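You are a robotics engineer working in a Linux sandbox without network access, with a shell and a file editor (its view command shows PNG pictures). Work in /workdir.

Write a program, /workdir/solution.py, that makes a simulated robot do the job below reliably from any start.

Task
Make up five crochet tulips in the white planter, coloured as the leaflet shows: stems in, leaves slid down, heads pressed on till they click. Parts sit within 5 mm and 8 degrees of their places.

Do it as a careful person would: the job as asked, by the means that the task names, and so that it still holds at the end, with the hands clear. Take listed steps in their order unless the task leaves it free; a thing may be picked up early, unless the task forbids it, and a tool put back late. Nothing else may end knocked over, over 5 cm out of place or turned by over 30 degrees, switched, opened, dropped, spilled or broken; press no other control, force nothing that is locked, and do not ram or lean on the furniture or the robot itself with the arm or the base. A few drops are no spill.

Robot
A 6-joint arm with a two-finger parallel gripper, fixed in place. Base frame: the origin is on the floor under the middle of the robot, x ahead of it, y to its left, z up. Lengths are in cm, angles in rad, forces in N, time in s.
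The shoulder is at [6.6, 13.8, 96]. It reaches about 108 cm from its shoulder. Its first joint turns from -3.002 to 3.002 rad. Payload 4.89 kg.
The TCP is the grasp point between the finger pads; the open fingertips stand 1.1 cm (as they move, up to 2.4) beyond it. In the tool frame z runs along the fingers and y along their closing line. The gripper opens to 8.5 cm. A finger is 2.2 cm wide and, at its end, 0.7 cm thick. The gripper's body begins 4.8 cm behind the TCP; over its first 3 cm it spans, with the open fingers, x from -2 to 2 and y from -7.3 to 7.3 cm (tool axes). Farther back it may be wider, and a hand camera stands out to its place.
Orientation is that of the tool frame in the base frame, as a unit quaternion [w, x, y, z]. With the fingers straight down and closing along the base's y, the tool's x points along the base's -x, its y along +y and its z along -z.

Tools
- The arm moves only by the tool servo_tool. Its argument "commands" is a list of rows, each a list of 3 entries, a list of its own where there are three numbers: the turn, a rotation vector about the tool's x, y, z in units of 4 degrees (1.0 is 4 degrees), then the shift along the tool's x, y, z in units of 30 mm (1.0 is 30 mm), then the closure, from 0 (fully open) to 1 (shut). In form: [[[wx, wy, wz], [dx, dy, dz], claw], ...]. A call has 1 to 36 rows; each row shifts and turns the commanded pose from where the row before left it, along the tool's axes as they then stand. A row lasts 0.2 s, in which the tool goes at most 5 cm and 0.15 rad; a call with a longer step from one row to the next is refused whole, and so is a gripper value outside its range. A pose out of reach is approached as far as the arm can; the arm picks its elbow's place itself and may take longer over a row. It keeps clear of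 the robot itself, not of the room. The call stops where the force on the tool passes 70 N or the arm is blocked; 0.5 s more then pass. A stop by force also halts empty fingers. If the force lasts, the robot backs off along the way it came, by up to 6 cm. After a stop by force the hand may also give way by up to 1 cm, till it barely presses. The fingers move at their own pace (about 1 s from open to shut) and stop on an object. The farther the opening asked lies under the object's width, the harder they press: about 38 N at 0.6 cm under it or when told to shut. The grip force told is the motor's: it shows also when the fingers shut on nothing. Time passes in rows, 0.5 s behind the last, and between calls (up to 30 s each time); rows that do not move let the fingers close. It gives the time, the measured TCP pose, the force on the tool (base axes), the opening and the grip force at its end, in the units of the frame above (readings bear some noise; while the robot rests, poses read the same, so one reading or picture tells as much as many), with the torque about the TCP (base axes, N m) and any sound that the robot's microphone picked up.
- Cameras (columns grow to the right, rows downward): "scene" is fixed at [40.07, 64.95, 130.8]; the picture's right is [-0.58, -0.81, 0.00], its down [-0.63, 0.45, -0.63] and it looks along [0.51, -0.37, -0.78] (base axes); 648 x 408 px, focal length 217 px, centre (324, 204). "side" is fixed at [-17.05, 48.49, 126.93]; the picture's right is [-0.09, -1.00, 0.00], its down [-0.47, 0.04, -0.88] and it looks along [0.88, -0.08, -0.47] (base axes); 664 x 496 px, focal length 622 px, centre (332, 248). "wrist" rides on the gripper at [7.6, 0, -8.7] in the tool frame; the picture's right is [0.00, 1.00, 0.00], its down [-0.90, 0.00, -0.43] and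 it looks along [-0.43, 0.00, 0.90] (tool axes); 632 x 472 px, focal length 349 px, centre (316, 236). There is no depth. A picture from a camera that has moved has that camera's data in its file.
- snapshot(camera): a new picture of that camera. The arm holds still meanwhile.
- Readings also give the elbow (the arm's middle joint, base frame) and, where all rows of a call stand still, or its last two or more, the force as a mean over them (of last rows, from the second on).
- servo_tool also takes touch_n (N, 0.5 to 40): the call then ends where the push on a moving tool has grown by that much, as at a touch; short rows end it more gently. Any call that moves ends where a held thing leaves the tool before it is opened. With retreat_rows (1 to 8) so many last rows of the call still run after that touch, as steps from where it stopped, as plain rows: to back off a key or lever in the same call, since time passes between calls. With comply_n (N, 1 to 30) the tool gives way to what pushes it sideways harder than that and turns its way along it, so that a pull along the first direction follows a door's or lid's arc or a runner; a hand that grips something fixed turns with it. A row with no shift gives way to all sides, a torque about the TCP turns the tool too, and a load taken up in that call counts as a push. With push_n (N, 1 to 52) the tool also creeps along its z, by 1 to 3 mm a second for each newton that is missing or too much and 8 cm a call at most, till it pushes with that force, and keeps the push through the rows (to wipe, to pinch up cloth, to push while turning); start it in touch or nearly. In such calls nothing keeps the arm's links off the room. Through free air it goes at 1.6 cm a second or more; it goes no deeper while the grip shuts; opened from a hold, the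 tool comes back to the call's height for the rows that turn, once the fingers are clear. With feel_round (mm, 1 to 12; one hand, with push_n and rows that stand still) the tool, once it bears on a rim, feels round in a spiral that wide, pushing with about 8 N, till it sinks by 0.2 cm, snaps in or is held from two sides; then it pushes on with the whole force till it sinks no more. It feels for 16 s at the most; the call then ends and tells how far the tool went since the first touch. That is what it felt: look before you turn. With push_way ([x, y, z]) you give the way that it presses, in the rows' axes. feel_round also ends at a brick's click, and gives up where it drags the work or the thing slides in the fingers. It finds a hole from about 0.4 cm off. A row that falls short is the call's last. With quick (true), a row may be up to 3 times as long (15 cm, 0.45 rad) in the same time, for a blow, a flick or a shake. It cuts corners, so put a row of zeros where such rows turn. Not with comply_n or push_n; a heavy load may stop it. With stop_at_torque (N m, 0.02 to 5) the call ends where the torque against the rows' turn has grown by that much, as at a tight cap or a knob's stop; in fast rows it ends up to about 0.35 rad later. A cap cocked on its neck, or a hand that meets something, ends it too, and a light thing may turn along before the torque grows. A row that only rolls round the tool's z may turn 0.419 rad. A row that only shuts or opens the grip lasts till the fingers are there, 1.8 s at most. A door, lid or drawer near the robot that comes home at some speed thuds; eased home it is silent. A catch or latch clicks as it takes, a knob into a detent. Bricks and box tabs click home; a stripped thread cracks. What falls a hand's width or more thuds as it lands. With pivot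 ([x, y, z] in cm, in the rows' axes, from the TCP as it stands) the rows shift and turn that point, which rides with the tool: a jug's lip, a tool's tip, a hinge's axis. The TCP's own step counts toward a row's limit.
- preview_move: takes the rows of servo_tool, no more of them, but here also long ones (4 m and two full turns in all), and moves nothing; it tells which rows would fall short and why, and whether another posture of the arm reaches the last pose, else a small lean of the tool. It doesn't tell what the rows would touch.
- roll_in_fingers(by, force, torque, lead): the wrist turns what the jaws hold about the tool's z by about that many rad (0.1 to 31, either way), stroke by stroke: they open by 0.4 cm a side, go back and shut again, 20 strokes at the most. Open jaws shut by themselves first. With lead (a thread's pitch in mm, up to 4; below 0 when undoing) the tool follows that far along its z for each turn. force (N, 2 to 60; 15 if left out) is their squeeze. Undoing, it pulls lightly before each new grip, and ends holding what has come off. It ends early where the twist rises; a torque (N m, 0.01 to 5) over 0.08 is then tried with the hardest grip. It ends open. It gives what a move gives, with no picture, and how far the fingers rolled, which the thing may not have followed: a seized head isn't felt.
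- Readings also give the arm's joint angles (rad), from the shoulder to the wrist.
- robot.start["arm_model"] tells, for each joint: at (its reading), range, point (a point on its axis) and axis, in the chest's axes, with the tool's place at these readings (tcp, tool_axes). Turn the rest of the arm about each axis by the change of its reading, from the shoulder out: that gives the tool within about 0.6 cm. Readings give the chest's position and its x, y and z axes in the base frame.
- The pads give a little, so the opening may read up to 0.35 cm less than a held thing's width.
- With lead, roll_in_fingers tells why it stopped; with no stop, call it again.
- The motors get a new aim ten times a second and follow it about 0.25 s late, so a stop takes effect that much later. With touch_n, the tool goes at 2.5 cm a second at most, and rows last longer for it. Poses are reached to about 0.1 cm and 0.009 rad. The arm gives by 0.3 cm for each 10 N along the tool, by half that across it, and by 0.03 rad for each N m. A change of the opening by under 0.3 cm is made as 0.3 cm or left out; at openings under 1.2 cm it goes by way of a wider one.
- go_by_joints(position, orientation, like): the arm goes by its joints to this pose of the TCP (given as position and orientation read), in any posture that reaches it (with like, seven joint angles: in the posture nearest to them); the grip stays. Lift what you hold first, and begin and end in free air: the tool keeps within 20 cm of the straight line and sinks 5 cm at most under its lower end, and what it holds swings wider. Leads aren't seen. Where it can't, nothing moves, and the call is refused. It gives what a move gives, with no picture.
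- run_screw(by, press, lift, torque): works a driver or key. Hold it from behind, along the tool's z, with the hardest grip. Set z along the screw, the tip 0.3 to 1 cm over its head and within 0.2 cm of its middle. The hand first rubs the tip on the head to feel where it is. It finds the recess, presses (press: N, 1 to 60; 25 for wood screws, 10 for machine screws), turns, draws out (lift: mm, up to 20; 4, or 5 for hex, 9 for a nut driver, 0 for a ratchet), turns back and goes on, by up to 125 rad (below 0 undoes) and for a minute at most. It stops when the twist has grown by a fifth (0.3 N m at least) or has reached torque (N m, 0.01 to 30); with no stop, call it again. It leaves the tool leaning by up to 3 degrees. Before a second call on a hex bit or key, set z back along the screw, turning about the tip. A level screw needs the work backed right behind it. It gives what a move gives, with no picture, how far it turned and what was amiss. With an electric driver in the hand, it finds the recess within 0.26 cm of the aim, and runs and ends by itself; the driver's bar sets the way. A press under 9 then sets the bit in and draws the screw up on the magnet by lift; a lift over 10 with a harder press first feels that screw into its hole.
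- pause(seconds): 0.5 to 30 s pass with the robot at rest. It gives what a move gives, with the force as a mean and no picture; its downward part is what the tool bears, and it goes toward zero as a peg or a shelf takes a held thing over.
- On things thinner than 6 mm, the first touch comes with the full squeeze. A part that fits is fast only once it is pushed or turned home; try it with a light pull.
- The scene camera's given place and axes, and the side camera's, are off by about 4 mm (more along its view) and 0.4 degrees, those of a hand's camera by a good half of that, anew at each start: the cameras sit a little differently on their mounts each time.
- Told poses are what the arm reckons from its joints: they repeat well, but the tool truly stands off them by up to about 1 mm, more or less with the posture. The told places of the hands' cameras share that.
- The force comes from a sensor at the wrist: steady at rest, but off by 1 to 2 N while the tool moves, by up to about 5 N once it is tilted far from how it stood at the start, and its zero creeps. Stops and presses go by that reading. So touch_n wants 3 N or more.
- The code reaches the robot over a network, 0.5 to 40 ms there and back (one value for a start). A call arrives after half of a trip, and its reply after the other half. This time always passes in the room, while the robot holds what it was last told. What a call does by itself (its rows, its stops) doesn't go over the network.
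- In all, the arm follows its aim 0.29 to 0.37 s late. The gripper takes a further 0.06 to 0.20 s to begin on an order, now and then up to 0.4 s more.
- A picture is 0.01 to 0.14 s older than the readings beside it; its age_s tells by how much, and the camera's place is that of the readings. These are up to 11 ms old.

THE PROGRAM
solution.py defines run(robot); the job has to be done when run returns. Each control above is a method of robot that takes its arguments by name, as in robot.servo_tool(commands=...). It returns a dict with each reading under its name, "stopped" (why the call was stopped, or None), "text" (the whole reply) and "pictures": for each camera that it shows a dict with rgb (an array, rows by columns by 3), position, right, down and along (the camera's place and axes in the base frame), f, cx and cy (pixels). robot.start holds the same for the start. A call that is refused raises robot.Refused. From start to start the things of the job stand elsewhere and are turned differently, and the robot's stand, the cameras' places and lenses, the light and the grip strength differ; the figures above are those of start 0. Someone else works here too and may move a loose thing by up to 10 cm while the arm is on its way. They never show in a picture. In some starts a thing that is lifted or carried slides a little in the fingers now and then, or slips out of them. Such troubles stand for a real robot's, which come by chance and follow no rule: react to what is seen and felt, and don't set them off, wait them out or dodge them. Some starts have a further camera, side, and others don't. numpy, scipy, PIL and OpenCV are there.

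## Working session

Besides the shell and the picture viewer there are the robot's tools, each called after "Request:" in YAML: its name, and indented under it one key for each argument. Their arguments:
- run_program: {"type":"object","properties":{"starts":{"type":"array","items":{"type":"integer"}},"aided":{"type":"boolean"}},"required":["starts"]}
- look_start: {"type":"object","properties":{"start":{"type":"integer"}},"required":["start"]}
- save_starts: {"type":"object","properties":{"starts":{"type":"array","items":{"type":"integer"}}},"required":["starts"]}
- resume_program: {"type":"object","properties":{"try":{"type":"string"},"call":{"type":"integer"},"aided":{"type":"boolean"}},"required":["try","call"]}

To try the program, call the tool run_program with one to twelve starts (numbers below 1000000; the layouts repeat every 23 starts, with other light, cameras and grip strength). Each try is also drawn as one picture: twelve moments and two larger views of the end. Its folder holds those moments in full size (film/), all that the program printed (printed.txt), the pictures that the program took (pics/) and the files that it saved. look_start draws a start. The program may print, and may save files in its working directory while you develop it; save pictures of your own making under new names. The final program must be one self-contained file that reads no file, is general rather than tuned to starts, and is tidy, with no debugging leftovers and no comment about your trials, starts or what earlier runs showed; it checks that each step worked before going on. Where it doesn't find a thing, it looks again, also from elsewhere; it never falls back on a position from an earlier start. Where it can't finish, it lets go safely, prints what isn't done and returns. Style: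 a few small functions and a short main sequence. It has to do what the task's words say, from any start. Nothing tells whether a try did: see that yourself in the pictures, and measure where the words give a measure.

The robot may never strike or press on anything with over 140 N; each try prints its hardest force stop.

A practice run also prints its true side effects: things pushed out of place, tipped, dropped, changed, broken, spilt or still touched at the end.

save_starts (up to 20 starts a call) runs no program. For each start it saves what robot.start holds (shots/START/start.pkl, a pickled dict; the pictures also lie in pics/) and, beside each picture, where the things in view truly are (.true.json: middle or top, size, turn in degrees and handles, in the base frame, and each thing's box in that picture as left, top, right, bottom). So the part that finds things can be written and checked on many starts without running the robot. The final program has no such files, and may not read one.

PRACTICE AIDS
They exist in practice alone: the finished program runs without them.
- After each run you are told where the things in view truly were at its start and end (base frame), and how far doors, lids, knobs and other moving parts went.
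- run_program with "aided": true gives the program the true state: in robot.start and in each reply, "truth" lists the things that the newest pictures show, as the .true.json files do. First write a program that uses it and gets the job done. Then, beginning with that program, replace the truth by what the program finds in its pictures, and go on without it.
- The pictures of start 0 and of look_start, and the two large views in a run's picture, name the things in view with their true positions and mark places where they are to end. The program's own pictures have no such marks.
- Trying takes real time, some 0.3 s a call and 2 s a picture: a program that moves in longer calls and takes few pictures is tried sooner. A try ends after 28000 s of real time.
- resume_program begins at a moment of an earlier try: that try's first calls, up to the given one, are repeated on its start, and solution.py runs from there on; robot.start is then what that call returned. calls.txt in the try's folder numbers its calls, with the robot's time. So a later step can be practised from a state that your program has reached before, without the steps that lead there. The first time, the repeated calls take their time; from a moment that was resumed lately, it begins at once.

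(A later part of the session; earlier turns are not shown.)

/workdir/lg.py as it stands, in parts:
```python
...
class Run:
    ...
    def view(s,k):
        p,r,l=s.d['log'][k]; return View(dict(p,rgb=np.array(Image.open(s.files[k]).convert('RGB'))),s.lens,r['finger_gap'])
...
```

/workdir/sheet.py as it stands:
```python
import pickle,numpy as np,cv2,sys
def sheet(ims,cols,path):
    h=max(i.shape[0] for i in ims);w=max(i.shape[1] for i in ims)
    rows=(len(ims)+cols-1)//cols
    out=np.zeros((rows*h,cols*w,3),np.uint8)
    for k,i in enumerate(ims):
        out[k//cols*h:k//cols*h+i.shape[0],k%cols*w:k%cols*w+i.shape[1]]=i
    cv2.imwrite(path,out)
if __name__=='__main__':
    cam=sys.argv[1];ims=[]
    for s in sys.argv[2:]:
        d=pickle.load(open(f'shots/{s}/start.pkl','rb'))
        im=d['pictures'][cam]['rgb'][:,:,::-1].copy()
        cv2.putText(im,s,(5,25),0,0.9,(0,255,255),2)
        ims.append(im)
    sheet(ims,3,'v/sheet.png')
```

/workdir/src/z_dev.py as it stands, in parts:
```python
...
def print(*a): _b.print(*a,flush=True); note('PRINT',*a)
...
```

```bash
cd /workdir && cat src/h_skills.py
```

```text
# ---------------------------------------------------------------- taking and placing

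TIP_HEIGHT = STEM_LENGTH - STEM_DEPTH
FITS = {"stem": (STEM_DEPTH, 1.2, 0.12), "leaf": (TIP_HEIGHT, 2.0, 0.06), "head": (SOCKET_DEPTH, 0.5, 0.12)}
LIFT = {"stem": 3.6, "leaf": 2.5, "head": 2.5}


class Seat:
    """The place of one part in the planter, and the mouth (a hole or a stem's tip) that leads to it."""

    def __init__(self, bench, shape, hole):
        self.bench, self.shape, self.hole = bench, shape, hole
        self.clicked, self.passed, self.mended = False, False, 0
        self.depth, self.caught, self.play = FITS[shape.name]

    @property
    def mouth(self):
        hole = self.bench.planter.pose @ shift(HOLES[self.hole])
        return Thing(RING, hole) if self.shape is STEM else Thing(TIP, hole @ shift(-STEM_DEPTH * Z))

    @property
    def goal(self):
        """The part as it is to end; leaves point across the planter."""
        pose = self.bench.planter.pose @ turn(np.pi / 2 * Z)
        pose[:3, 3] = self.mouth.middle - self.depth * Z
        return Thing(self.shape, pose)

    @property
    def part(self):
        """The part that is on this seat or on its way down to it."""
        for thing in self.bench.of(self.shape):
            off = place(thing.pose) - place(self.goal.pose)
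            if np.hypot(off[0], off[1]) < 0.8 and -0.8 < off[2] < self.depth + 0.3 and axis(thing.pose)[2] > 0.8:
                return thing
        return None

    @property
    def done(self):
        """Whether the part is home; one that has passed once, or resists mending, is judged less strictly."""
        part, goal = self.part, self.goal
        if not part:
            return False
        off, allowed = part.middle - goal.middle, 1.0 if self.passed else min(0.65 + 0.15 * self.mended, 1.0)
        home = abs(off[2]) < 0.45 and between(axis(part.pose), Z) < 7 * DEG
        if self.shape is LEAF:
            home &= abs(axis(part.pose, 0) @ axis(goal.pose, 1)) < np.sin(6.5 * DEG * allowed)
        elif self.shape is not STEM:
            home &= self.clicked and np.hypot(off[0], off[1]) < 0.5 * allowed
        self.passed |= home
        return home

    def rate(self, planner, grips, solids):
        """For each grip, the cost of seating the part with it, and the tool's pose when it lets go."""
        drops = (0, 2.5, 5, 7.2) if self.shape is LEAF else (0,)
        rated = [planner.rate(grips.settled, Thing(self.shape, shift(drop * Z) @ self.goal.pose), solids, self.depth - drop + 1.5) for drop in drops]
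        costs = np.array([cost + 0.22 * drop for drop, (cost, _) in zip(drops, rated)])
        return costs.min(0), np.array([poses for _, poses in rated])[costs.argmin(0), np.arange(costs.shape[1])]


def grasp(hand, bench, part, grip, T):
    """Closes the fingers on a part, after a last look at it."""
    hand.gap = grip.gap
    hand.travel(T @ shift(-STANDOFF * Z), bench.solids())
    view, screens = hand.look(), bench.screens()
    bench.glance(view)
    seen = at_rest(fit(part, [view], screens, (0.2, 0.2, 0.05, 0.02, 0.02, 0.05)))
    note(" look", part.shape.name, part.middle, seen.middle - part.middle, np.round(support(seen, [view], screens), 2))  # dev
    if support(seen, [view], screens)[0] > 0.4:
        T, part.pose = seen.pose @ inverse(part.pose) @ T, seen.pose
    elif share_missing(part, view, screens) > 0.2:
        raise Trouble(f"the {part.shape.name} has been moved")
    hand.slide(T @ shift(-0.6 * STANDOFF * Z))
    if not hand.slide(T, 0.5, touch_n=6) and apart(hand.pose, T) > 0.4:
        raise Trouble(f"something is in the way of the {part.shape.name}")
    hand.set_gap(0.0)
    note(" grasp", hand.reading["finger_gap"], hand.reading["grasp_force"], place(inverse(T) @ hand.pose), hand.reading["wrist_force"])  # dev
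    if not max(SHUT, grip.width - 0.4) < hand.reading["finger_gap"] < grip.width + 0.35:
        hand.set_gap(grip.gap)
        raise Trouble(f"the fingers missed the {part.shape.name}")
    bench.things.remove(part)
    hand.load, hand.grip = Thing(part.shape, inverse(grip.pose if grip.settled is None else grip.settled)), grip


def refit_load(hand, views):
    """Finds how the part really sits in the fingers, even if it has turned or slid in them."""
    views, load = [view.from_tool() for view in views], hand.load
    sway, gain = (0.03, 0.25) if load.shape.name == "head" else (0.08, 0.12)
    best = fit(load, views, (), (0.25, 0.1, 0.25, 0.03, sway, 0.03))
    share = support(best, views, slack=2.5)[0]
    note(" load", best.middle - hand.load.middle, rotvec(best.pose @ inverse(hand.load.pose)) / DEG, np.round(support(best, views, slack=2.5), 2))  # dev
    slips = [turn(angle * DEG * Y) @ load.pose for angle in (0, 10, -10, 22, -22, 38, -38)]
    for pose in slips + [load.pose @ shift(slid * Z) for slid in (-1, -2, 1)]:
        if share > 0.8:
            break
        other = fit(Thing(load.shape, pose), views, (), (1, 0.15, 1, 0.05, 0.3, 0.05), 40)
        if support(other, views, slack=2.5)[0] > share + gain:
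            best, share = other, support(other, views, slack=2.5)[0]
            note("  slid", best.middle - hand.load.middle, rotvec(best.pose @ inverse(hand.load.pose)) / DEG, round(share, 2))  # dev
    if share > 0.25:
        hand.load = best


def vantage_points(hand, bench, mouth, P):
    """Two poses of the tool, with the load near P, from which the camera sees the mouth."""
    offsets = np.array([r * heading(a) + h * Z for h in (1.5, 3, 5, 7.5) for r in (0, 2.5, 4.5) for a in np.arange(8 if r else 1) * np.pi / 4])
    poses = shift(offsets) @ P @ inverse(hand.load.pose)
    marks = mouth.middle + 0.6 * np.array([X, -X, Y, -Y, Z] + [-2 * Z, -4 * Z] * (mouth.shape is TIP))
    local = carry(inverse(poses), marks)
    bearing = carry(inverse(CAMERA), local)
    seen = np.all(np.abs(bearing[..., :2]) < bearing[..., 2:] * [0.75, 0.55], -1)
    for body in hand_solids(hand.reading["finger_gap"])[:10] + hand.load.solids:
        seen &= ~blocks_sight(place(CAMERA), local, body)
    eyes = place(poses @ CAMERA)
    for body in (body for head in HEADS.values() for thing in bench.of(head) for body in thing.solids):
        seen &= ~np.array([blocks_sight(eye, marks, body) for eye in eyes])
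    worth = seen.mean(1) - 0.04 * np.linalg.norm(offsets, axis=1)
    worth[hand.planner.clearance(poses, hand.balls, bench.solids()) < 0.6] = -np.inf
    rays = unit(mouth.middle - eyes)
    pairs = worth[:, None] + worth + 2.0 * np.minimum(between(rays[:, None], rays), 0.35)
    if not np.isfinite(pairs.max()):
        raise Trouble("there is no room over the planter")
    return sorted(poses[list(np.unravel_index(pairs.argmax(), pairs.shape))], key=lambda T: -T[2, 3])


def aim(hand, bench, seat, P):
    """Looks at the load and at the mouth together; gives the pose of the load with its foot at the mouth."""
    mouth, views = seat.mouth, []
    for T in vantage_points(hand, bench, mouth, shift(mouth.middle - place(P)) @ P):
        hand.travel(T, bench.solids())
        views.append(hand.look())
    refit_load(hand, views)
    seen = fit(mouth, views, (), (0.25, 0.25, 0.06, 0.003, 0.003, 0.003))
    note(" mouth", seen.middle - mouth.middle, np.round(support(seen, views), 2), np.sqrt(np.diag(seen.spread)[:3]))  # dev
    if support(seen, views)[0] < 0.2 or np.linalg.norm(seen.middle - mouth.middle) > 0.7:
        raise Trouble("the planter or its stem is not where it was")
    return shift(seen.middle - place(P)) @ P


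def feel_in(hand, seat, P, spacing):
    """Lowers the load gently at the points of a spiral about P until it goes into the mouth."""
    height = 1.0
    for k in range(18):
        offset = spacing * np.sqrt(k) * heading(2.4 * k)
        hand.slide_load(shift(offset + height * Z) @ P)
        hand.slide_load(shift(offset - (seat.caught + 0.25) * Z) @ P, 0.12, touch_n=3.5)
        foot = hand.pose @ hand.load.pose
        note(" peck", offset[:2], place(foot) - place(P), hand.reading["wrist_force"], hand.heard)  # dev
        height = place(foot)[2] - place(P)[2] + 0.4
        if height < 0.4 - seat.caught:
            return True
        if height > 1.1:
            break
        hand.slide_load(shift(0.4 * Z) @ foot)
    hand.slide_load(shift(max(height, 1.2) * Z) @ P, 0.5)
    return False


def height_of(hand, P):
    return place(hand.pose @ hand.load.pose)[2] - place(P)[2]


def push_home(hand, seat, P):
    """Takes a load that is in its mouth down to P. Tells whether it may be let go."""
    with contextlib.suppress(Trouble):
        if seat.shape.name == "head":
            return press_on(hand, seat, P)
        for force in (7, 10, 14, 18):
            hand.slide_load(shift((height_of(hand, P) + 0.3 * (force > 7)) * Z) @ P, 0.15)
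            if hand.slide_load(shift(min(height_of(hand, P), 0.6) * Z) @ P, 0.5, touch_n=force):
                break
            note(" stuck", place(hand.pose @ hand.load.pose) - place(P), hand.reading["wrist_force"])  # dev
        hand.slide_load(shift(-0.3 * Z) @ P, 0.15, touch_n=5)
        note(" home", place(hand.pose @ hand.load.pose) - place(P), hand.reading["wrist_force"], hand.heard)  # dev
    if not hand.load:
        raise Trouble("the part has slipped out of the fingers")
    return True


def press_on(hand, seat, P):
    """Presses a head harder and harder till it clicks, unless it has missed the stem's tip."""
    hand.heard, clicked = "", seat.clicked
    for force in (6, 12, 20, 30, 42):
        hand.slide_load(shift(-(0.3 + 0.035 * force) * Z) @ P, 0.12, touch_n=force)
        note(" press", force, place(hand.pose @ hand.load.pose) - place(P), hand.reading["wrist_force"], hand.heard)  # dev
        clicked = clicked or "snap" in hand.heard or "click" in hand.heard
        if clicked or abs(height_of(hand, P)) > 0.42:
            break
    seat.clicked = clicked or abs(height_of(hand, P)) < 0.2
    hand.slide_load(shift((height_of(hand, P) + 2.0 * (not seat.clicked)) * Z) @ P, 0.1 if seat.clicked else 0.4)
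    return seat.clicked


def let_go(hand, bench, expected):
    """Opens, backs away, and looks whether the part has stayed as expected."""
    hand.load = None
    hand.set_gap(hand.grip.gap)
    bench.things.append(expected)
    hand.slide(hand.pose @ shift(-3 * Z), 0.6)
    poses = hand.pose @ shift(np.outer(np.linspace(3 - STANDOFF, 0, 7), Z))
    hand.slide(poses[np.argmax(hand.planner.arm.slack(hand.planner.arm.joints(poses)) > 0)])
    view, screens = hand.look(), bench.screens()
    seen = fit(expected, [view], screens, (0.15, 0.15, 0.1, 0.02, 0.02, 0.3))
    note(" left", seen.middle - expected.middle, rotvec(seen.pose @ inverse(expected.pose)) / DEG, np.round(support(seen, [view], screens), 2))  # dev
    if support(seen, [view], screens)[0] < 0.3:
        raise Trouble(f"the {expected.shape.name} has not stayed where it was put")
    expected.pose = at_rest(seen).pose


def insert(hand, bench, seat, T):
    """Puts the load on its seat; T is the tool's pose at the end."""
    P = T @ hand.load.pose
    above = place(P)[2] - seat.mouth.middle[2]
    for attempt in range(3):
        start = aim(hand, bench, seat, P)
        line = shift(np.outer(np.linspace(above, 0, 6), Z)) @ start @ inverse(hand.load.pose)
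        if hand.planner.clearance(line, hand_balls(round(hand.reading["finger_gap"], 1)), bench.solids()).min() < -0.1:
            raise Trouble("the part has shifted in the fingers")
        hand.travel(shift(1.2 * Z) @ line[-1], bench.solids())
        seat.clicked = seat.passed = False
        if feel_in(hand, seat, start, seat.play * (1 + 0.4 * attempt)):
            lean = (place(start) - place(P)) * (seat.shape is not STEM)
            found = place(hand.pose @ hand.load.pose) - place(start)
            if push_home(hand, seat, shift((found - lean) * [1, 1, 0] + above * Z) @ start):
                return let_go(hand, bench, seat.goal)
    raise Trouble(f"the {seat.shape.name} does not go in")


def set_down(hand, bench, T):
    """Puts the load down on the table; T is the tool's pose at the end."""
    P = T @ hand.load.pose
    hand.travel(shift(2.0 * Z) @ T, bench.solids())
    view = hand.look()
    bench.glance(view)
    refit_load(hand, [view])
    hand.slide_load(shift(0.8 * Z) @ P)
    hand.slide_load(shift(-0.3 * Z) @ P, 0.1, touch_n=3.5)
    note(" down", place(hand.pose @ hand.load.pose) - place(P))  # dev
    let_go(hand, bench, Thing(hand.load.shape, P))
```

```bash
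cd /workdir && cat src/i_job.py src/j_main.py src/z_dev.py
```

```text
# ---------------------------------------------------------------- the job

ORDER = ((STEM, range(5)), (LEAF, range(5)), (HEADS[RED], [2]), (HEADS[YELLOW], [1, 3]), (HEADS[PINK], [0, 4]))
RESTS = {"leaf": [np.eye(4), shift([-4, 0, 0.82]) @ turn(72 * DEG * Y), shift([0, 4, 0.87]) @ turn(86 * DEG * X)],
         "head": [shift([-2.4, 0, 1.8]) @ turn(np.pi / 2 * Y)], "stem": [shift([-7.1, 0, 0.4]) @ turn(np.pi / 2 * Y)]}
EFFORTS = ((False, 0.0), (True, 0.0), (True, 0.3), (True, 0.6))


def room_about(thing, solids):
    centres, radii = balls_of(thing.solids)
    return min((distance(centres, body) - radii).min() for body in solids)


class Job:
    """Decides from what is on the bench what to do next, and does it."""

    def __init__(self, hand, bench):
        self.hand, self.bench, self.planner = hand, bench, hand.planner
        self.seats = [Seat(bench, shape, hole) for shape, holes in ORDER for hole in holes]
        self.spare_moves, self.whim, self.dice = 6, 0.0, np.random.default_rng(0)

    def open_seats(self):
        """The unfinished seats of the leaflet's next step, the farthest first."""
        left = [seat for seat in self.seats if not seat.done]
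        return sorted((seat for seat in left if seat.shape is left[0].shape), key=lambda seat: -np.linalg.norm(seat.mouth.middle[:2]))

    def loose(self, *shapes):
        seated = [seat.part for seat in self.seats]
        return [thing for thing in self.bench.things if thing.shape in shapes and thing not in seated]

    def solids_later(self, part):
        """What will stand about a loose part when its turn comes."""
        gone = self.loose(STEM) + (self.loose(LEAF) if part.shape is not LEAF else [])
        row = [seat.goal for seat in self.seats if seat.shape.name != "head" or part.shape is not LEAF]
        return self.bench.solids(gone + [part]) + [body for thing in row for body in thing.solids]

    def free_spots(self, shape, solids):
        """Poses in which a part could rest on bare table, spot by spot, the roomiest first."""
        ground = self.bench.ground
        cells = ground.cells[::3, ::3].reshape(-1, 3)
        cells = cells[(ground.inside(cells) > 3.5) & ndimage.binary_dilation(ground.bare, iterations=5)[::3, ::3].ravel()]
        room = np.min([distance(cells + height * Z, body) for body in solids for height in (1.5, 7)], 0)
        reach = np.linalg.norm(cells - self.planner.arm.shoulder, axis=1)
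        worth = np.minimum(room, 8) + 0.5 * np.minimum(ground.inside(cells), 9) - 0.3 * np.maximum(reach - 85, 0)
        worth -= 0.04 * np.linalg.norm(cells - self.bench.planter.middle, axis=1)
        worth[room < 3.2] = -np.inf
        for _ in range(8):
            if np.isfinite(worth.max()):
                spot = cells[worth.argmax()]
                worth[np.linalg.norm(cells - spot, axis=1) < 5] = -np.inf
                rests = (Thing(shape, level_pose([*spot, yaw]) @ rest) for rest in RESTS[shape.name] for yaw in np.arange(10) * np.pi / 5)
                yield [rest for rest in rests if room_about(rest, solids) > 1.0]

    def stopover(self, part, grips, costs, onward, later):
        """The best way to put a part down so that it can be taken with one of the onward grips."""
        best, now = (np.inf, None, None), self.bench.solids([part])
        usable = np.argsort(costs)[:min(np.isfinite(costs).sum(), 14)]
        for rests in self.free_spots(part.shape, now + later) if len(usable) else ():
            for rest in rests:
                down, poses = self.planner.rate(grips[usable].settled, rest, now, 2.0)
                down += costs[usable]
                if down.min() < best[0]:
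                    again = (self.planner.rate(onward, rest, later, LIFT[part.shape.name])[0] + onward.cost).min() if onward else 0
                    if down.min() + again < best[0]:
                        best = (down.min() + again, usable[down.argmin()], poses[down.argmin()])
            if best[0] < costs.min() + 2.6:
                break
        return best

    def picks(self, part, grips, brush=0.0, lift=None):
        """The cost and the tool's pose for each grip on a part, if the hand may brush other things by so much.

        A part that lies under another costs more. After setbacks some whim varies the choice.
        """
        solids, lift = self.bench.solids([part]), lift or LIFT[part.shape.name]
        costs, poses = self.planner.rate(grips, part, [(T, half, radius - brush) for T, half, radius in solids], lift)
        under = room_about(Thing(part.shape, shift((lift + 1.5) * Z) @ part.pose), solids) < 0
        return costs + grips.cost + 3 * under + self.whim * self.dice.random(len(costs)), poses

    def onward_grips(self, seat):
        """The grips that suit a seat, with what they cost there."""
        grips = grips_for(seat.shape.name)
        costs = seat.rate(self.planner, grips, self.bench.solids())[0] + grips.cost
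        return Grips(row._replace(cost=cost) for row, cost in zip(grips.rows, costs) if np.isfinite(cost))

    def take(self, part, grip, T):
        """Grips a part and lifts it till it is free."""
        grasp(self.hand, self.bench, part, grip, T)
        lifts = shift(np.outer(LIFT[part.shape.name] + np.arange(0, 9, 2), Z)) @ self.hand.pose
        free = self.planner.clearance(lifts, self.hand.balls, self.bench.solids()) > 0.2
        self.hand.slide(lifts[free.argmax()], 0.8)

    def shift_part(self, parts, onward, efforts, later=None):
        """Moves one of the parts to where it can be gripped better. Tells whether there is such a move."""
        for (rough, brush), part in itertools.product(efforts, parts):
            grips = grips_for(part.shape.name, rough)
            costs, poses = self.picks(part, grips, brush)
            cost, k, T = self.stopover(part, grips, costs, onward, later or self.bench.solids([part]))
            if np.isfinite(cost):
                note("SHIFT", part.shape.name, part.middle, "to", place(T), round(cost, 2), k, rough, brush)  # dev
                self.take(part, grips.rows[k], poses[k])
                set_down(self.hand, self.bench, T)
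                return True
        return False

    def make_room(self):
        """Brings forward a part that the stems would shut in. Tells whether there was one."""
        for part in self.loose(LEAF, *HEADS.values()):
            grips, later, lift = grips_for(part.shape.name), self.solids_later(part), LIFT[part.shape.name]
            if not getattr(part, "reachable", False) and self.spare_moves:
                part.reachable = True
                then = self.planner.rate(grips, part, later, lift + 4)[0].min()
                if then > 1.6 and then >= self.planner.rate(grips, part, self.bench.solids([part]), lift)[0].min() + 0.3:
                    self.spare_moves -= 1
                    if self.shift_part([part], grips, EFFORTS[:2], later):
                        return True
        return False

    def mend(self, seat):
        """Grips a part that is on its seat but not home, and takes it there."""
        part, grips = seat.part, Grips(row for row in grips_for(seat.shape.name).rows if row.settled is None)
        costs, poses = self.picks(part, grips, 0.2 * self.whim, 0.1)
        homes = seat.goal.pose @ spins_of(seat.shape)
        motion = homes[np.linalg.norm(rotvec(inverse(homes) @ part.pose), axis=1).argmin()] @ inverse(part.pose)
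        costs += np.minimum(self.planner.costs(motion @ poses, grips.gap, self.bench.solids([part]), 0.1), 10)
        if not np.isfinite(costs.min()):
            raise Trouble(f"the {seat.shape.name} cannot be reached on its seat")
        k = costs.argmin()
        note("MEND", seat.shape.name, seat.hole, k, costs[k], "t", self.hand.reading["clock"])  # dev
        grasp(self.hand, self.bench, part, grips.rows[k], poses[k])
        seat.mended += 1
        held = self.hand.pose @ self.hand.load.pose
        push_home(self.hand, seat, homes[np.linalg.norm(rotvec(inverse(homes) @ held), axis=1).argmin()])
        let_go(self.hand, self.bench, seat.goal)

    def carry_on(self, seats):
        """Seats what the hand already holds, or else puts it down."""
        load, solids = self.hand.load, self.bench.solids()
        grip = Grips([self.hand.grip._replace(pose=inverse(load.pose), settled=None)])
        for seat in seats:
            cost, T = seat.rate(self.planner, grip, solids)
            if seat.shape is load.shape and not seat.part and np.isfinite(cost[0]) and self.whim < 1:
                return insert(self.hand, self.bench, seat, T[0])
        cost, _, T = self.stopover(load, grip, np.zeros(1), None, solids)
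        if not np.isfinite(cost):
            raise Trouble("there is no place to put the part down")
        set_down(self.hand, self.bench, T)

    def step(self):
        seats = self.open_seats()
        shape, grips = seats[0].shape, grips_for(seats[0].shape.name)
        if self.hand.load:
            return self.carry_on(seats)
        for seat in seats:
            if seat.part:
                return self.mend(seat)
        if len(seats) == 5 and shape is STEM and self.make_room():
            return None
        parts = self.loose(shape)
        if not parts:
            raise Trouble(f"a {shape.name} is missing")
        picks = [self.picks(part, grips) for part in parts]
        costs = np.array([cost for cost, _ in picks])
        for seat in seats:
            seating, ends = seat.rate(self.planner, grips, self.bench.solids())
            total = costs + seating
            if np.isfinite(total.min()):
                i, k = np.unravel_index(total.argmin(), total.shape)
                note("PLACE", shape.name, seat.hole, "grip", k, np.round([costs[i, k], seating[k], grips.cost[k]], 2), "t", self.hand.reading["clock"])  # dev
                self.take(parts[i], grips.rows[k], picks[i][1][k])
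                return insert(self.hand, self.bench, seat, ends[k])
        onward = self.onward_grips(seats[0])
        if onward.rows and self.shift_part([parts[i] for i in np.argsort(costs.min(1))], onward, EFFORTS):
            return None
        raise Trouble(f"no grip gets a {shape.name} to its place")


# ---------------------------------------------------------------- the main sequence

PATIENCE = 6


def set_up(hand, start):
    """Finds the planter, learns the hand camera from it, and finds all the rest."""
    bench = Bench(Thing(PLANTER, find_planter(hand, start)))
    hand.planner.level = bench.level
    views = survey(hand, bench)
    bench.planter.pose = calibrate(views, bench.planter.pose)
    hand.planner.level = bench.level
    balance_colours(views, bench.planter.pose)
    bench.study(views)
    dump(bench, views)  # dev
    return bench


def take_stock(hand, bench):
    """Looks the table over, and again from other sides while something is missing."""
    views = []
    for aside in (0, 5, -5):
        fresh = survey(hand, bench, aside)
        views += fresh
        for chosen in (fresh, views)[:1 + bool(aside)]:
            bench.study(chosen, hand.load)
            dump(bench, chosen)  # dev
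            if not bench.missing(hand.load):
                return


def back_off(hand, bench):
    """Takes the hand out of a tight place or an awkward posture, the freest way."""
    start, solids, planner = hand.pose, bench.solids(), hand.planner
    if planner.clearance(start[None], hand.balls, solids)[0] < 1.5:
        inward = unit((planner.arm.shoulder - place(start)) * [1, 1, 0])
        ways = (6 * Z,) if hand.load else (-6 * axis(start), 6 * Z)
        ends = [shift(way + pull * inward) @ start for way in ways for pull in (0, 2, 5, -4)]
        rooms = [planner.clearance(blend(start, end, np.linspace(0.2, 1, 5)), hand.balls, solids, 0.6) @ [1, 1, 1, 1, 3] for end in ends]
        hand.slide(ends[np.argmax(rooms)], 0.8, touch_n=10)


def work(job):
    """Does the job. After any trouble, and at the end, it looks the whole table over."""
    sure, most, patience = not job.bench.missing(), 0, PATIENCE
    while patience:
        try:
            if not sure:
                back_off(job.hand, job.bench)
                take_stock(job.hand, job.bench)
                if not job.open_seats():
                    return
            for _ in range(30):
                if job.open_seats():
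                    job.step()
        except Trouble as trouble:
            print("Looking again:", trouble)
        done = sum(seat.done for seat in job.seats)
        sure, most, patience = False, max(most, done), PATIENCE if done > most else patience - 1
        job.whim = 0.6 * (PATIENCE - patience)


def give_up(job):
    """Puts down what the hand still holds, and takes the hand up and away."""
    hand, bench = job.hand, job.bench
    with contextlib.suppress(Trouble):
        back_off(hand, bench)
        if hand.load:
            job.carry_on([])
    with contextlib.suppress(Trouble):
        hand.look_at(bench.planter.middle, carry(bench.planter.pose, np.array([SURVEY[0][0]]))[0], bench.solids())


def run(robot):
    hand = Hand(robot)
    try:
        job = Job(hand, set_up(hand, robot.start))
    except Trouble as trouble:
        print("Nothing is done:", trouble)
        return
    work(job)
    undone = [seat for seat in job.seats if not seat.done]
    if undone:
        give_up(job)
    for seat in undone:
        print(f"Not done: the {seat.shape.name} of tulip {seat.hole + 1}.")
    note("END", hand.reading["clock"])  # dev
import pickle as _pk, time as _tm
_LOG=[]; _DUMPS=[]
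np.set_printoptions(precision=2,suppress=True,linewidth=200)
import builtins as _b
def note(*a):
    with open('notes.txt','a') as f: _b.print(*a,file=f)
def print(*a): _b.print(*a,flush=True); note('PRINT',*a)
def keep(picture,hand):
    _LOG.append(({k:v for k,v in picture.items() if k!='rgb'},{k:v for k,v in hand.reading.items() if k not in('pictures','text')},hand.load and (hand.load.shape.name,hand.load.shape.colour,hand.load.pose)))
    _pk.dump(dict(log=_LOG,mount=hand.lens.mount,cast=hand.lens.cast,dumps=_DUMPS),open('log.pkl','wb'))
def dump(bench,views):
    _DUMPS.append((len(_LOG),len(views),[(t.shape.name,t.shape.colour,t.pose.copy()) for t in bench.things]))
    note("STUDY pic",len(_LOG),len(bench.things),"things; weakest",np.sort([t.share for t in bench.things if t.shape not in STANDING])[:3])
```

```bash
cd /workdir && ls runs | tail -20 && cat runs/019_start8/notes.txt | cut -c1-200 | grep -n -B6 -A12 "PRINT" | head -80; cat lg.py dev.py sim.py ed.py
```

```text
014_start3
015_start2
016_start12
017_start2
017_start21
017_start3
018_start0
018_start1
018_start16
018_start18
018_start2
018_start21
019_start25
019_start39
019_start4
019_start44
019_start5
019_start6
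019_start7
019_start8
91- peck [0. 0.] [-0.04  0.05 -0.76] [-3.5, -2.2, -3.9] 
92- press 6 [-0.09 -0.04 -0.04] [-4.8, -1.1, -1.6] snap
93- left [0.05 0.   0.14] [-0.22  0.6   4.41] [ 0.9 60. ]
94-PLACE head 3 grip 9 [0.72 0.99 0.07] t 504.1
95- look head [ 50.9  -46.9   75.76] [-0.02 -0.01 -0.01] [ 0.95 57.  ]
96- grasp 0.0 25.6 [0.07 0.02 0.03] [-1.3, -1.4, -1.2]
97:PRINT Looking again: the fingers missed the head
98-  row stem [10.39  0.1   1.6 ] [-0. -0.  0.] 0.55 0.0
99-  row stem [5.12 0.11 1.6 ] [ 0. -0.  0.] 0.18 0.0
100-  row stem [-0.02  0.05  1.59] [-0. -0. -0.] 0.52 0.0
101-  row stem [-5.23  0.04  1.59] [-0.  0. -0.] 0.23 0.0
102-  row stem [-10.43   0.02   1.6 ] [-0.  0.  0.] 0.19 0.0
103-  row leaf [10.44  0.03  5.21] [ 0.18 -0.03 -1.45] 0.94 0.0
104-  row leaf [ 5.07 -0.07  5.23] [-0.04 -0.07 -0.95] 0.88 0.0
105-  row leaf [0.05 0.11 5.24] [-0.07 -0.15 -0.46] 0.9 0.0
106-  row leaf [-5.04  0.02  5.21] [-0.13 -0.02 -0.69] 0.92 0.0
107-  row leaf [-10.25   0.09   5.21] [-0.06  0.03 -0.24] 0.92 0.0
108-  row head [ 0.04 -0.01 14.74] [-0.51  1.16  2.4 ] 0.77 0.0
109-STUDY pic 66 19 things; weakest [0.18 0.19 0.23]
from dev import *
from PIL import Image
SH={'block':BLOCK,'rack':RACK,'planter':PLANTER,'stem':STEM,'leaf':LEAF}
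class Run:
    def __init__(s,name):
        s.dir=sorted(glob.glob(f'/workdir/runs/*{name}'))[-1]; s.d=pickle.load(open(s.dir+'/log.pkl','rb')); s.lens=Lens(); s.lens.mount=s.d['mount']; s.lens.cast=s.d['cast']
        s.files=sorted(glob.glob(s.dir+'/pics/*wrist.png'),key=lambda f:int(f.split('/')[-1].split('_')[0])); s.files=s.files[len(s.files)-len(s.d['log']):]
    def view(s,k):
        p,r,l=s.d['log'][k]; return View(dict(p,rgb=np.array(Image.open(s.files[k]).convert('RGB'))),s.lens,r['finger_gap'])
    def load(s,k):
        l=s.d['log'][k][2]; return l and Thing(SH.get(l[0]) or HEADS[l[1]],l[2])
    def things(s,j): return [Thing(SH.get(n) or HEADS[c],P) for n,c,P in s.d['dumps'][j][2]]
    def views(s,j):
        n,c,_=s.d['dumps'][j]; return [s.view(k) for k in range(n-c,n)]
    def at(s,t): return int(np.argmin([abs(r['clock']-t) for _,r,_ in s.d['log']]))
import sys,pickle,json,glob,time
from sheet import sheet
for f in sorted(x[:-3] for x in __import__('os').listdir('/workdir/src') if x[1]=='_'):
    exec(open(f'/workdir/src/{f}.py').read())
from builtins import print
def note(*a): print(*a)
PAL=np.array([[0,0,0],[90,130,190],[0,200,0],[255,120,200],[230,0,0],[255,230,0],[200,160,90],[100,50,20],[240,240,240],[90,90,90]],np.uint8)
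def load(s):
    p=sorted(glob.glob(f'/workdir/runs/*_start{s}/survey.pkl'))[-1]
    d=pickle.load(open(p,'rb')); lens=Lens(); lens.mount=d['mount']
    return [View(p,lens,r['finger_gap']) for p,r in d['log']],d['planter'],d
def truth(s):
    return json.load(open(f'/workdir/shots/{s}/pics/000_scene.true.json'))['things']
np.set_printoptions(precision=2,suppress=True,linewidth=200)
def draw(view,things,scale=1,screens=()):
    im=cv2.resize(view.rgb[:,:,::-1],None,fx=scale,fy=scale,interpolation=cv2.INTER_CUBIC)
    for t in things:
        P,N,C=outline(view,t)
        for p in view.project(P):
            if np.abs(p).max()<2000: cv2.circle(im,tuple(np.rint(((p+.5)*scale-.5)*8).astype(int).tolist()),6,(255,0,255) if t.shape.name!='head' else (255,255,0),-1,cv2.LINE_AA,3)
    return im
NAMES={PINK:'pink',RED:'red',YELLOW:'yellow'}
def tname(t):
    return {'stem':'tulip stem','leaf':'leaf pair','planter':'white planter'}.get(t.shape.name) or (NAMES[t.shape.colour]+' tulip head' if t.shape.name=='head' else None)
def tcentre(t):
    return carry(t.pose,np.array([[0,0,{'stem':7.1,'leaf':4.14,'planter':2.75,'head':2.45}[t.shape.name]]]))[0]
def check(bench,T,verbose=False):
    out=[]
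    for t in T:
        c=[b for b in bench.things if tname(b)==t['name']]
        if not c: out.append('MISSING '+t['name']); continue
        b=min(c,key=lambda b:np.linalg.norm(tcentre(b)-t['centre'])); e=tcentre(b)-t['centre']; dt=between(axis(b.pose),Z)/DEG-t['tilt']
        if verbose or np.linalg.norm(e)>0.25 or abs(dt)>4 or getattr(b,'share',1)<.65: out.append(f"{t['name']} {e} tilt {t['tilt']}{dt:+.1f} s{getattr(b,'share',1):.2f}")
    return out
def topmap(bench,extra=()):
    g=bench.ground; im=np.repeat((g.bare*120).astype(np.uint8)[...,None],3,2)
    for body,col in [(b,(0,0,200)) for b in bench.fixed]+[(b,tuple(int(c) for c in PAL[t.shape.colour][::-1])) for t in bench.things for b in t.solids]+[(b,(255,0,0)) for b in extra]:
        P=carry(inverse(g.origin),corners(*body)); 
        if body is bench.fixed[0]: P=P[P[:,2]>-1]
        uv=((P[:,:2]-[-70,-50])/CELL)[:,::-1]
        cv2.polylines(im,[cv2.convexHull(np.rint(uv).astype(np.int32))],True,col)
    return im.transpose(1,0,2)[::-1][30:230].copy()
from dev import *
import dev
SH={'block':BLOCK,'rack':RACK,'planter':PLANTER,'stem':STEM,'leaf':LEAF}
def getbench(s):
    T,fixed,g=pickle.load(open(f'v/bench{s}.pkl','rb'))
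    th=[Thing(SH.get(n) or HEADS[c],P) for n,c,P in T]; b=Bench(th[0]); b.things=th; b.fixed=fixed; b.ground=Ground.__new__(Ground); b.ground.__dict__=g
    return b
class FR:
    Refused=KeyError
    def __init__(s,st): s.start=st
    def servo_tool(s,commands,**k):
        T=s.h.pose
        for w,d,c in commands:
            assert np.linalg.norm(w)*4*DEG<0.15 and np.linalg.norm(d)*3<5,(w,d)
            T=T@shift(np.array(d)*3)@turn(np.array(w)*4*DEG)
        r=dict(s.h.reading); r.update(position=place(T),orientation=np.roll(Rotation.from_matrix(T[:3,:3]).as_quat(),1),stopped=None,finger_gap=max(s.h.gap,s.h.grip.width if s.h.load else 0),clock=r['clock']+.2*len(commands)+.5)
        return r
def fgrasp(hand,bench,part,grip,T):
    hand.gap=grip.gap; hand.travel(T@shift(-STANDOFF*Z),bench.solids()); hand.slide(T); hand.gap=0
    bench.things.remove(part); hand.load=Thing(part.shape,inverse(grip.pose if grip.settled is None else grip.settled)); hand.grip=grip
def frelease(hand,bench,T,th):
    hand.slide(T); hand.load=None; hand.gap=hand.grip.gap; hand.slide(T@shift(-STANDOFF*Z)); bench.things.append(th)
def finsert(hand,bench,seat,T):
    P=T@hand.load.pose; S=shift(seat.mouth.middle-place(P))@P
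    for V in vantage_points(hand,bench,seat.mouth,S): hand.travel(V,bench.solids())
    hand.travel(shift(1.2*Z)@S@inverse(hand.load.pose),bench.solids()); OUT[-1]+=f"^{place(P)[2]-place(seat.goal.pose)[2]:.0f}"*bool(place(P)[2]-place(seat.goal.pose)[2]>1)
    frelease(hand,bench,T,seat.goal); seat.clicked=True
def fdown(hand,bench,T):
    hand.travel(shift(2*Z)@T,bench.solids()); frelease(hand,bench,T,Thing(hand.load.shape,T@hand.load.pose))
def fnote(*a):
    if a[0]=='PLACE':
        G=grips_for(a[1]).pose[a[4]]; B=inverse(BLADE)@G
        ang=np.degrees(np.arctan2(B[1,2],-B[2,2])) if a[1]=='leaf' else np.degrees(np.arctan2(G[2,0],-G[2,2]))
        OUT.append(f"{a[1][0]}{a[2]}"+(f"({ang:.0f}|{a[5][0]:.1f},{a[5][1]:.1f})" if a[5][0]+a[5][1]>1.5 else ""))
    elif a[0]=='SHIFT': OUT.append(f"SHIFT-{a[1]}({a[5]}{'R'*a[7]}{a[8] or ''})")
dev.grasp,dev.insert,dev.set_down,dev.note=fgrasp,finsert,fdown,fnote
_tr=Hand.travel
def tr(self,T,solids): self.goal=T; _tr(self,T,solids)
Hand.travel=tr
if __name__=='__main__':
  for s in map(int,sys.argv[1:]):
    OUT=[]; t=time.time(); st=pickle.load(open(f'shots/{s}/start.pkl','rb')); r=FR(st); h=r.h=Hand(r); b=getbench(s); h.planner.level=b.level; j=Job(h,b)
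    try:
        for n in range(40):
            if all(x.done for x in j.seats): break
            j.step()
    except Trouble as e:
        OUT.append('!!! '+str(e)); import traceback; OUT.append(str([f.name for f in traceback.extract_tb(e.__traceback__)][1:]))
        pickle.dump(([(t.shape.name,t.shape.colour,t.pose) for t in b.things],h.pose,h.gap,h.load and h.load.pose,getattr(h,'goal',None)),open(f'v/fail{s}.pkl','wb'))
        for p in j.loose(j.open_seats()[0].shape) if 'no grip' in str(e) else ():
            G=grips_for(p.shape.name); L=inverse(b.planter.pose)@p.pose
            OUT.append(f"\n    at {place(L)} up {axis(L)} x {axis(L,0)} reach {np.linalg.norm((p.middle-h.planner.arm.shoulder)[:2]):.0f} free {np.isfinite(h.planner.rate(G,p,[],2.5)[0]).sum()} fixed {np.isfinite(h.planner.rate(G,p,b.fixed,2.5)[0]).sum()} all {np.isfinite(h.planner.rate(G,p,b.solids([p]),2.5)[0]).sum()} of {len(G.rows)}")
        if 'way' in str(e): OUT.append(f"\n    from {place(inverse(b.planter.pose)@h.pose)} {h.planner.arm.joints(h.pose)} to {place(inverse(b.planter.pose)@h.goal)} {h.planner.arm.joints(h.goal)} tight {h.planner.clearance(np.array([h.pose,h.goal]),h.balls,b.solids())}")
    print(s,f'[{time.time()-t:.0f}s]',' '.join(OUT),flush=True)
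def sub(name,*pairs):
    p=f'/workdir/src/{name}.py'; s=open(p).read()
    for a,b in zip(pairs[::2],pairs[1::2]):
        assert s.count(a)==1,(name,s.count(a),a)
        s=s.replace(a,b)
    open(p,'w').write(s)
def cut(name,start,end,new):
    p=f'/workdir/src/{name}.py'; s=open(p).read()
    assert s.count(start)==1,(name,s.count(start),start)
    i=s.index(start); j=s.index(end,i+1) if end else len(s)
    open(p,'w').write(s[:i]+new+s[j:])
```

```bash
cd /workdir && grep -v "peck" runs/019_start39/notes.txt | cut -c1-200 | awk '/PLACE leaf/{p=1} p' | head -150
```

```text
PLACE leaf 4 grip 1 [0.42 0.99 0.08] t 319.1
 look leaf [ 65.19 -22.93  75.3 ] [ 0.03 -0.06 -0.01] [ 0.91 51.  ]
 grasp 0.2 16.4 [0.12 0.09 0.08] [-1.0, 0.9, -0.5]
 load [-0.08  0.06  0.08] [ 0.87 -0.61 -1.86] [  0.95 135.  ]
 mouth [-0.05  0.02  0.  ] [ 0.69 36.  ] [0.02 0.02 0.05]
 home [-0.08 -0.14 -0.23] [-0.4, -0.1, 2.1] 
 left [ 0.03 -0.05 -0.04] [ 0.33 -0.67  1.58] [ 0.91 52.  ]
PLACE leaf 3 grip 41 [0.45 0.89 0.08] t 361.7
 look leaf [ 52.64 -78.25  75.3 ] [-0.13  0.05 -0.02] [ 0.86 85.  ]
 grasp 0.2 16.4 [ 0.01  0.05 -0.06] [-1.5, 0.8, -0.8]
 load [0.02 0.07 0.1 ] [-3.45 -1.15 -3.14] [  0.93 218.  ]
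 mouth [-0.09  0.02 -0.01] [ 0.74 58.  ] [0.02 0.03 0.04]
 home [-0.04 -0.06 -0.24] [-2.2, 2.0, 1.4] 
 left [-0.09 -0.07 -0.04] [ 0.19 -0.31  1.51] [ 0.84 86.  ]
PLACE leaf 2 grip 41 [0.51 0.94 0.08] t 407.7
 look leaf [ 36.45 -72.28  75.28] [-0.08  0.02 -0.01] [ 0.87 84.  ]
 grasp 0.2 17.0 [-0.09 -0.04  0.1 ] [-0.8, 0.6, 0.0]
 load [ 0.1   0.01 -0.01] [-3.   -1.44 -3.9 ] [  0.92 222.  ]
 mouth [-0.06  0.09  0.  ] [ 0.76 59.  ] [0.02 0.03 0.04]
 home [-0.02 -0.07 -0.27] [-1.2, 0.6, 0.4] 
 left [-0.1   0.01 -0.06] [ 0.25 -0.27  1.43] [ 0.85 85.  ]
PLACE leaf 1 grip 1 [0.65 0.84 0.08] t 445.4
 look leaf [ 76.81 -21.3   75.2 ] [ 0.06 -0.21 -0.01] [ 0.87 51.  ]
 grasp 0.07 15.1 [0.   0.11 0.08] [-2.8, -0.2, 2.0]
 load [-0.03 -0.02 -0.08] [-0.65  4.05  0.29] [  0.86 136.  ]
 mouth [-0.09 -0.01  0.01] [ 0.72 36.  ] [0.02 0.02 0.05]
 home [-0.04  0.01 -0.16] [-1.9, 0.3, 2.2] 
 left [-0.04 -0.07 -0.07] [ 0.23 -0.53 -0.42] [ 0.84 54.  ]
PLACE leaf 0 grip 70 [1.2  2.56 0.28] t 506.7
 look leaf [ 44.36 -69.43  75.34] [ 0.06  0.02 -0.01] [ 0.88 82.  ]
 grasp 0.07 15.5 [-0.03  0.01 -0.  ] [-0.7, -2.2, -0.1]
 load [ 0.1  -0.02 -0.06] [-0.02 -1.04  0.46] [ 0.75 89.  ]
 mouth [0.07 0.09 0.  ] [0.25 9.  ] [0.05 0.05 0.06]
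 home [ 0.06 -0.06 -0.3 ] [0.1, 1.2, -1.5] 
 left [ 0.1   0.09 -0.01] [ 0.19 -0.15 -3.57] [ 0.52 20.  ]
PLACE head 2 grip 7 [0.82 0.5  0.09] t 558.5
 look head [ 53.72 -22.13  75.78] [-0.06 -0.13 -0.01] [ 0.95 56.  ]
 grasp 3.56 23.1 [0.01 0.04 0.07] [0.7, 0.5, 0.6]
 load [-0.   -0.06 -0.18] [-0.58  0.6   0.72] [  0.83 141.  ]
 mouth [-0.   -0.03 -0.14] [  0.66 141.  ] [0.02 0.02 0.01]
 press 6 [-0.   -0.03  0.11] [-1.8, 0.3, -0.4] 
 press 12 [-0.04 -0.01 -0.02] [-1.6, 1.1, -0.2] snap
 left [ 0.14 -0.01 -0.08] [-0.49  0.57 10.73] [ 0.9 57. ]
PLACE head 3 grip 9 [0.63 0.58 0.07] t 596.4
 look head [ 40.29 -49.45  77.23] [ 0.03 -0.05 -0.01] [ 0.95 55.  ]
 grasp 3.53 23.0 [ 0.04 -0.01 -0.11] [-0.9, 0.7, -0.1]
 load [-0.02 -0.05  0.13] [ 0.34 -0.02 -0.24] [  0.85 134.  ]
 mouth [ 0.08 -0.31 -0.06] [  0.57 120.  ] [0.03 0.02 0.02]
 press 6 [ 0.02 -0.16  0.17] [-1.9, -0.5, 0.0] 
 press 12 [ 0.05 -0.16  0.05] [-1.9, 0.3, 1.5] snap
 left [ 0.1  -0.09  0.05] [-0.04  0.27  4.47] [ 0.9 55. ]
PLACE head 1 grip 7 [1.12 0.52 0.09] t 633.3
 look head [ 37.76 -43.18  75.85] [ 0.12 -0.06  0.  ] [ 0.93 56.  ]
 grasp 3.53 22.7 [-0.06  0.18 -0.05] [-1.2, -0.6, -0.7]
 load [ 0.06 -0.05 -0.08] [-0.29 -1.84  0.38] [  0.93 128.  ]
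 mouth [-0.06 -0.01 -0.13] [  0.69 141.  ] [0.02 0.02 0.01]
 press 6 [-0.07 -0.02  0.12] [-1.6, -0.4, 0.1] 
 press 12 [-0.01 -0.   -0.04] [-1.1, 0.3, -0.8] snap
 left [ 0.15 -0.01 -0.1 ] [-0.46  1.01 17.58] [ 0.86 56.  ]
PLACE head 4 grip 11 [0.61 0.77 0.13] t 679.9
 look head [ 46.15 -22.71  75.86] [ 0.03 -0.04  0.01] [ 0.91 55.  ]
 grasp 3.56 22.6 [0.11 0.14 0.1 ] [-0.6, 0.5, 0.4]
 load [-0.08 -0.02 -0.06] [-0.15  1.41 -0.38] [  0.88 135.  ]
 mouth [ 0.02 -0.08 -0.01] [ 0.45 99.  ] [0.04 0.02 0.03]
 press 6 [ 0.05 -0.08 -0.03] [-1.5, -0.6, 0.3] snap
 left [ 0.12  0.06 -0.02] [-0.99 -0.01 -0.42] [ 0.83 55.  ]
PLACE head 0 grip 7 [1.02 0.53 0.09] t 718.5
 look head [ 39.76 -21.33  75.86] [-0.02 -0.1   0.  ] [ 0.95 56.  ]
 grasp 3.56 22.5 [ 0.12  0.26 -0.44] [0.4, 0.0, -0.5]
 load [-0.03 -0.06  0.31] [-0.45  0.87  0.46] [  0.87 139.  ]
 mouth [ 0.06  0.04 -0.14] [  0.59 155.  ] [0.02 0.02 0.01]
 press 6 [-0.05  0.05 -0.04] [-1.1, 1.6, 0.4] snap
 left [ 0.13 -0.03 -0.13] [-0.57  0.63 -5.72] [ 0.88 56.  ]
  row stem [10.28 -0.03  1.6 ] [-0.  0.  0.] 0.23 0.0
  row stem [5.2  0.03 1.59] [0. 0. 0.] 0.38 0.0
  row stem [-0.1   0.04  1.58] [ 0.  0. -0.] 0.33 0.0
  row stem [-5.23  0.04  1.59] [ 0. -0.  0.] 0.56 0.0
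  row stem [-10.48   0.02   1.59] [-0.  0.  0.] 0.55 0.0
  row leaf [10.46  0.03  5.14] [-0.05  0.49 -0.16] 0.87 0.0
  row leaf [5.3  0.03 5.09] [-0.4   0.04 -1.95] 0.84 0.0
  row leaf [ 0.07 -0.02  5.13] [ 0.07  0.29 -2.65] 0.8 0.0
  row leaf [-5.15 -0.01  5.15] [ 0.04  0.09 -0.6 ] 0.86 0.0
  row leaf [-10.38   0.05   5.18] [ 0.03 -0.08 -2.11] 0.85 0.01
  row head [ 0.08 -0.04 14.69] [-0.22  1.41 -3.3 ] 0.71 0.0
  row head [ 5.3  -0.08 14.67] [-1.6   2.25 -3.16] 0.75 0.0
  row head [-5.18  0.02 14.7 ] [0.81 0.97 8.25] 0.7 0.0
  row head [10.41  0.   14.68] [-0.81  0.59  1.23] 0.71 0.0
  row head [-10.38  -0.03  14.77] [ 0.78  0.12 -0.57] 0.62 0.0
STUDY pic 87 19 things; weakest [0.23 0.33 0.38]
END 795.9
```

```bash
cd /workdir && ls runs/019_start8 runs/019_start8/film | head -40; grep -n "MEND" runs/019_*/notes.txt; sed -n 95,135p runs/019_start8/notes.txt | cut -c1-160 | grep -v row; ls runs/019_start8/pics | sed -n 55,72p
```

```text
runs/019_start8:
calls.txt
film
film.png
log.pkl
notes.txt
pics
printed.txt
solution.py

runs/019_start8/film:
00_0s.png
01_33s.png
02_79s.png
03_105s.png
04_153s.png
05_192s.png
06_270s.png
07_336s.png
08_475s.png
09_597s.png
10_777s.png
11_858s.png
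runs/019_start5/notes.txt:109:MEND leaf 0 18 5.614189506576235 t 698.0
 look head [ 50.9  -46.9   75.76] [-0.02 -0.01 -0.01] [ 0.95 57.  ]
 grasp 0.0 25.6 [0.07 0.02 0.03] [-1.3, -1.4, -1.2]
PRINT Looking again: the fingers missed the head
STUDY pic 66 19 things; weakest [0.18 0.19 0.23]
PLACE head 3 grip 9 [0.72 1.01 0.07] t 580.9
 look head [ 48.17 -53.74  75.79] [-0.02 -0.   -0.01] [ 0.95 58.  ]
 grasp 3.56 32.9 [0.11 0.14 0.02] [-1.0, -1.6, -0.4]
 load [ 0.01 -0.01 -0.07] [0.08 1.51 0.51] [  0.86 150.  ]
 mouth [-0.04  0.38  0.05] [  0.33 126.  ] [0.04 0.02 0.02]
 peck [0. 0.] [-0.02 -0.02  0.06] [-3.3, 1.2, -0.6] snap
 peck [-0.09  0.08] [-0.07  0.05  0.04] [-2.6, 1.3, -0.6] snap
 peck [ 0.01 -0.17] [ 0.04 -0.12  0.04] [-3.2, 1.1, -0.8] snap
 peck [0.13 0.16] [0.12 0.17 0.06] [-3.2, 1.2, -0.8] snap
 peck [-0.24 -0.04] [-0.19 -0.01  0.07] [-3.0, 1.4, -0.7] snap
 peck [ 0.23 -0.14] [ 0.15 -0.08  0.04] [-3.0, 1.3, -0.7] snap
 peck [-0.08  0.28] [-0.02  0.32  0.05] [-3.0, 1.1, -0.5] snap
 peck [-0.15 -0.28] [-0.17 -0.3   0.01] [-2.8, 1.0, -1.0] snap
 peck [0.32 0.12] [0.37 0.11 0.05] [-2.9, 1.3, -0.8] snap
 peck [-0.33  0.14] [-0.34  0.1  -0.75] [-2.9, 0.2, -1.0] snap
 press 6 [-0.04  0.15  0.16] [-3.3, 1.0, 1.5] 
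 press 12 [-0.03  0.08  0.02] [-2.5, 0.0, 1.5] snap
 left [-0.12  0.16  0.12] [ -1.47  -0.12 -20.91] [ 0.9 58. ]
SHIFT head [ 53.82 -50.79  75.71] to [ 59.08 -26.76  77.11] 2.54 112 True 0.0
 look head [ 53.82 -50.79  75.71] [-0.02  0.04 -0.02] [ 0.95 59.  ]
 grasp 4.96 32.7 [-0.02 -0.06 -0.19] [-1.0, -0.1, -2.1]
 load [-0.07 -0.08  0.17] [-3.32  1.86 -1.53] [ 0.91 78.  ]
 down [ 0.02 -0.07 -0.07]
 left [-0.02 -0.03  0.01] [ 0.02 -0.88  0.7 ] [ 0.93 58.  ]
PLACE head 1 grip 9 [0.49 0.49 0.07] t 703.1
 look head [ 59.46 -26.35  75.72] [ 0.02  0.01 -0.  ] [ 0.95 58.  ]
129_wrist.json
129_wrist.png
132_wrist.json
132_wrist.png
144_wrist.json
144_wrist.png
146_wrist.json
146_wrist.png
154_wrist.json
154_wrist.png
157_wrist.json
157_wrist.png
168_wrist.json
168_wrist.png
171_wrist.json
171_wrist.png
178_wrist.json
178_wrist.png
```

```bash
cd /workdir && export OMP_NUM_THREADS=1 OPENBLAS_NUM_THREADS=1 && cat sheet.py; cat > t10.py <<'E'
from lg import *
r=Run('019_start8')
for k,(p,rd,l) in enumerate(r.d['log']):
    if 490<rd['clock']<640: print(k,round(rd['clock']),l and l[0],np.round(rd['position'],1))
E
python t10.py; cat runs/019_start8/printed.txt | head -30
```

```text
import pickle,numpy as np,cv2,sys
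def sheet(ims,cols,path):
    h=max(i.shape[0] for i in ims);w=max(i.shape[1] for i in ims)
    rows=(len(ims)+cols-1)//cols
    out=np.zeros((rows*h,cols*w,3),np.uint8)
    for k,i in enumerate(ims):
        out[k//cols*h:k//cols*h+i.shape[0],k%cols*w:k%cols*w+i.shape[1]]=i
    cv2.imwrite(path,out)
if __name__=='__main__':
    cam=sys.argv[1];ims=[]
    for s in sys.argv[2:]:
        d=pickle.load(open(f'shots/{s}/start.pkl','rb'))
        im=d['pictures'][cam]['rgb'][:,:,::-1].copy()
        cv2.putText(im,s,(5,25),0,0.9,(0,255,255),2)
        ims.append(im)
    sheet(ims,3,'v/sheet.png')
53 490 head [ 56.6 -65.1  94.2]
54 504 None [ 50.8 -59.4  93.6]
55 512 None [ 50.7 -41.5  84.8]
56 534 None [ 51.1 -66.7  94.3]
57 545 None [ 58.8 -54.9  94.4]
58 555 None [ 37.8 -47.  100.6]
59 558 None [ 43.6 -26.4 101.5]
60 561 None [ 57.6 -29.5 102. ]
61 567 None [ 56.7 -45.  101.1]
62 570 None [ 58.2 -65.8  99. ]
63 572 None [ 50.7 -82.1 101.2]
64 575 None [ 36.3 -86.4  98.8]
65 581 None [ 37.  -74.5 100.6]
66 598 None [ 48.8 -48.4  84.8]
67 614 head [ 56.6 -67.8  94.6]
68 616 head [ 60.1 -71.3  94.5]
Looking again: the fingers missed the head
```

```bash
cd /workdir && export OMP_NUM_THREADS=1 OPENBLAS_NUM_THREADS=1 && cat > t10.py <<'E'
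from lg import *
r=Run('019_start8')
ims=[r.view(k).rgb[:,:,::-1] for k in (55,56,66,67,68,69)]
sheet(ims,3,'v/a.png')
E
python t10.py; sed -n 1,400p runs/019_start8/calls.txt | awk '$0 ~ /./' | sed -n 1,3p; grep -n " 5[01][0-9]\.\| 52[0-9]\." runs/019_start8/calls.txt | cut -c1-160 | head -20
```

```text
1 2.6 s servo_tool
2 2.6 s snapshot
3 7.0 s servo_tool
276:276 500.6 s servo_tool
277:277 502.5 s servo_tool
278:278 504.1 s servo_tool
279:279 504.1 s snapshot
280:280 511.6 s servo_tool
281:281 511.7 s snapshot
282:282 513.0 s servo_tool
283:283 516.0 s servo_tool
284:284 517.6 s servo_tool
285:285 519.1 s servo_tool
286:286 522.2 s servo_tool
287:287 524.0 s servo_tool
```

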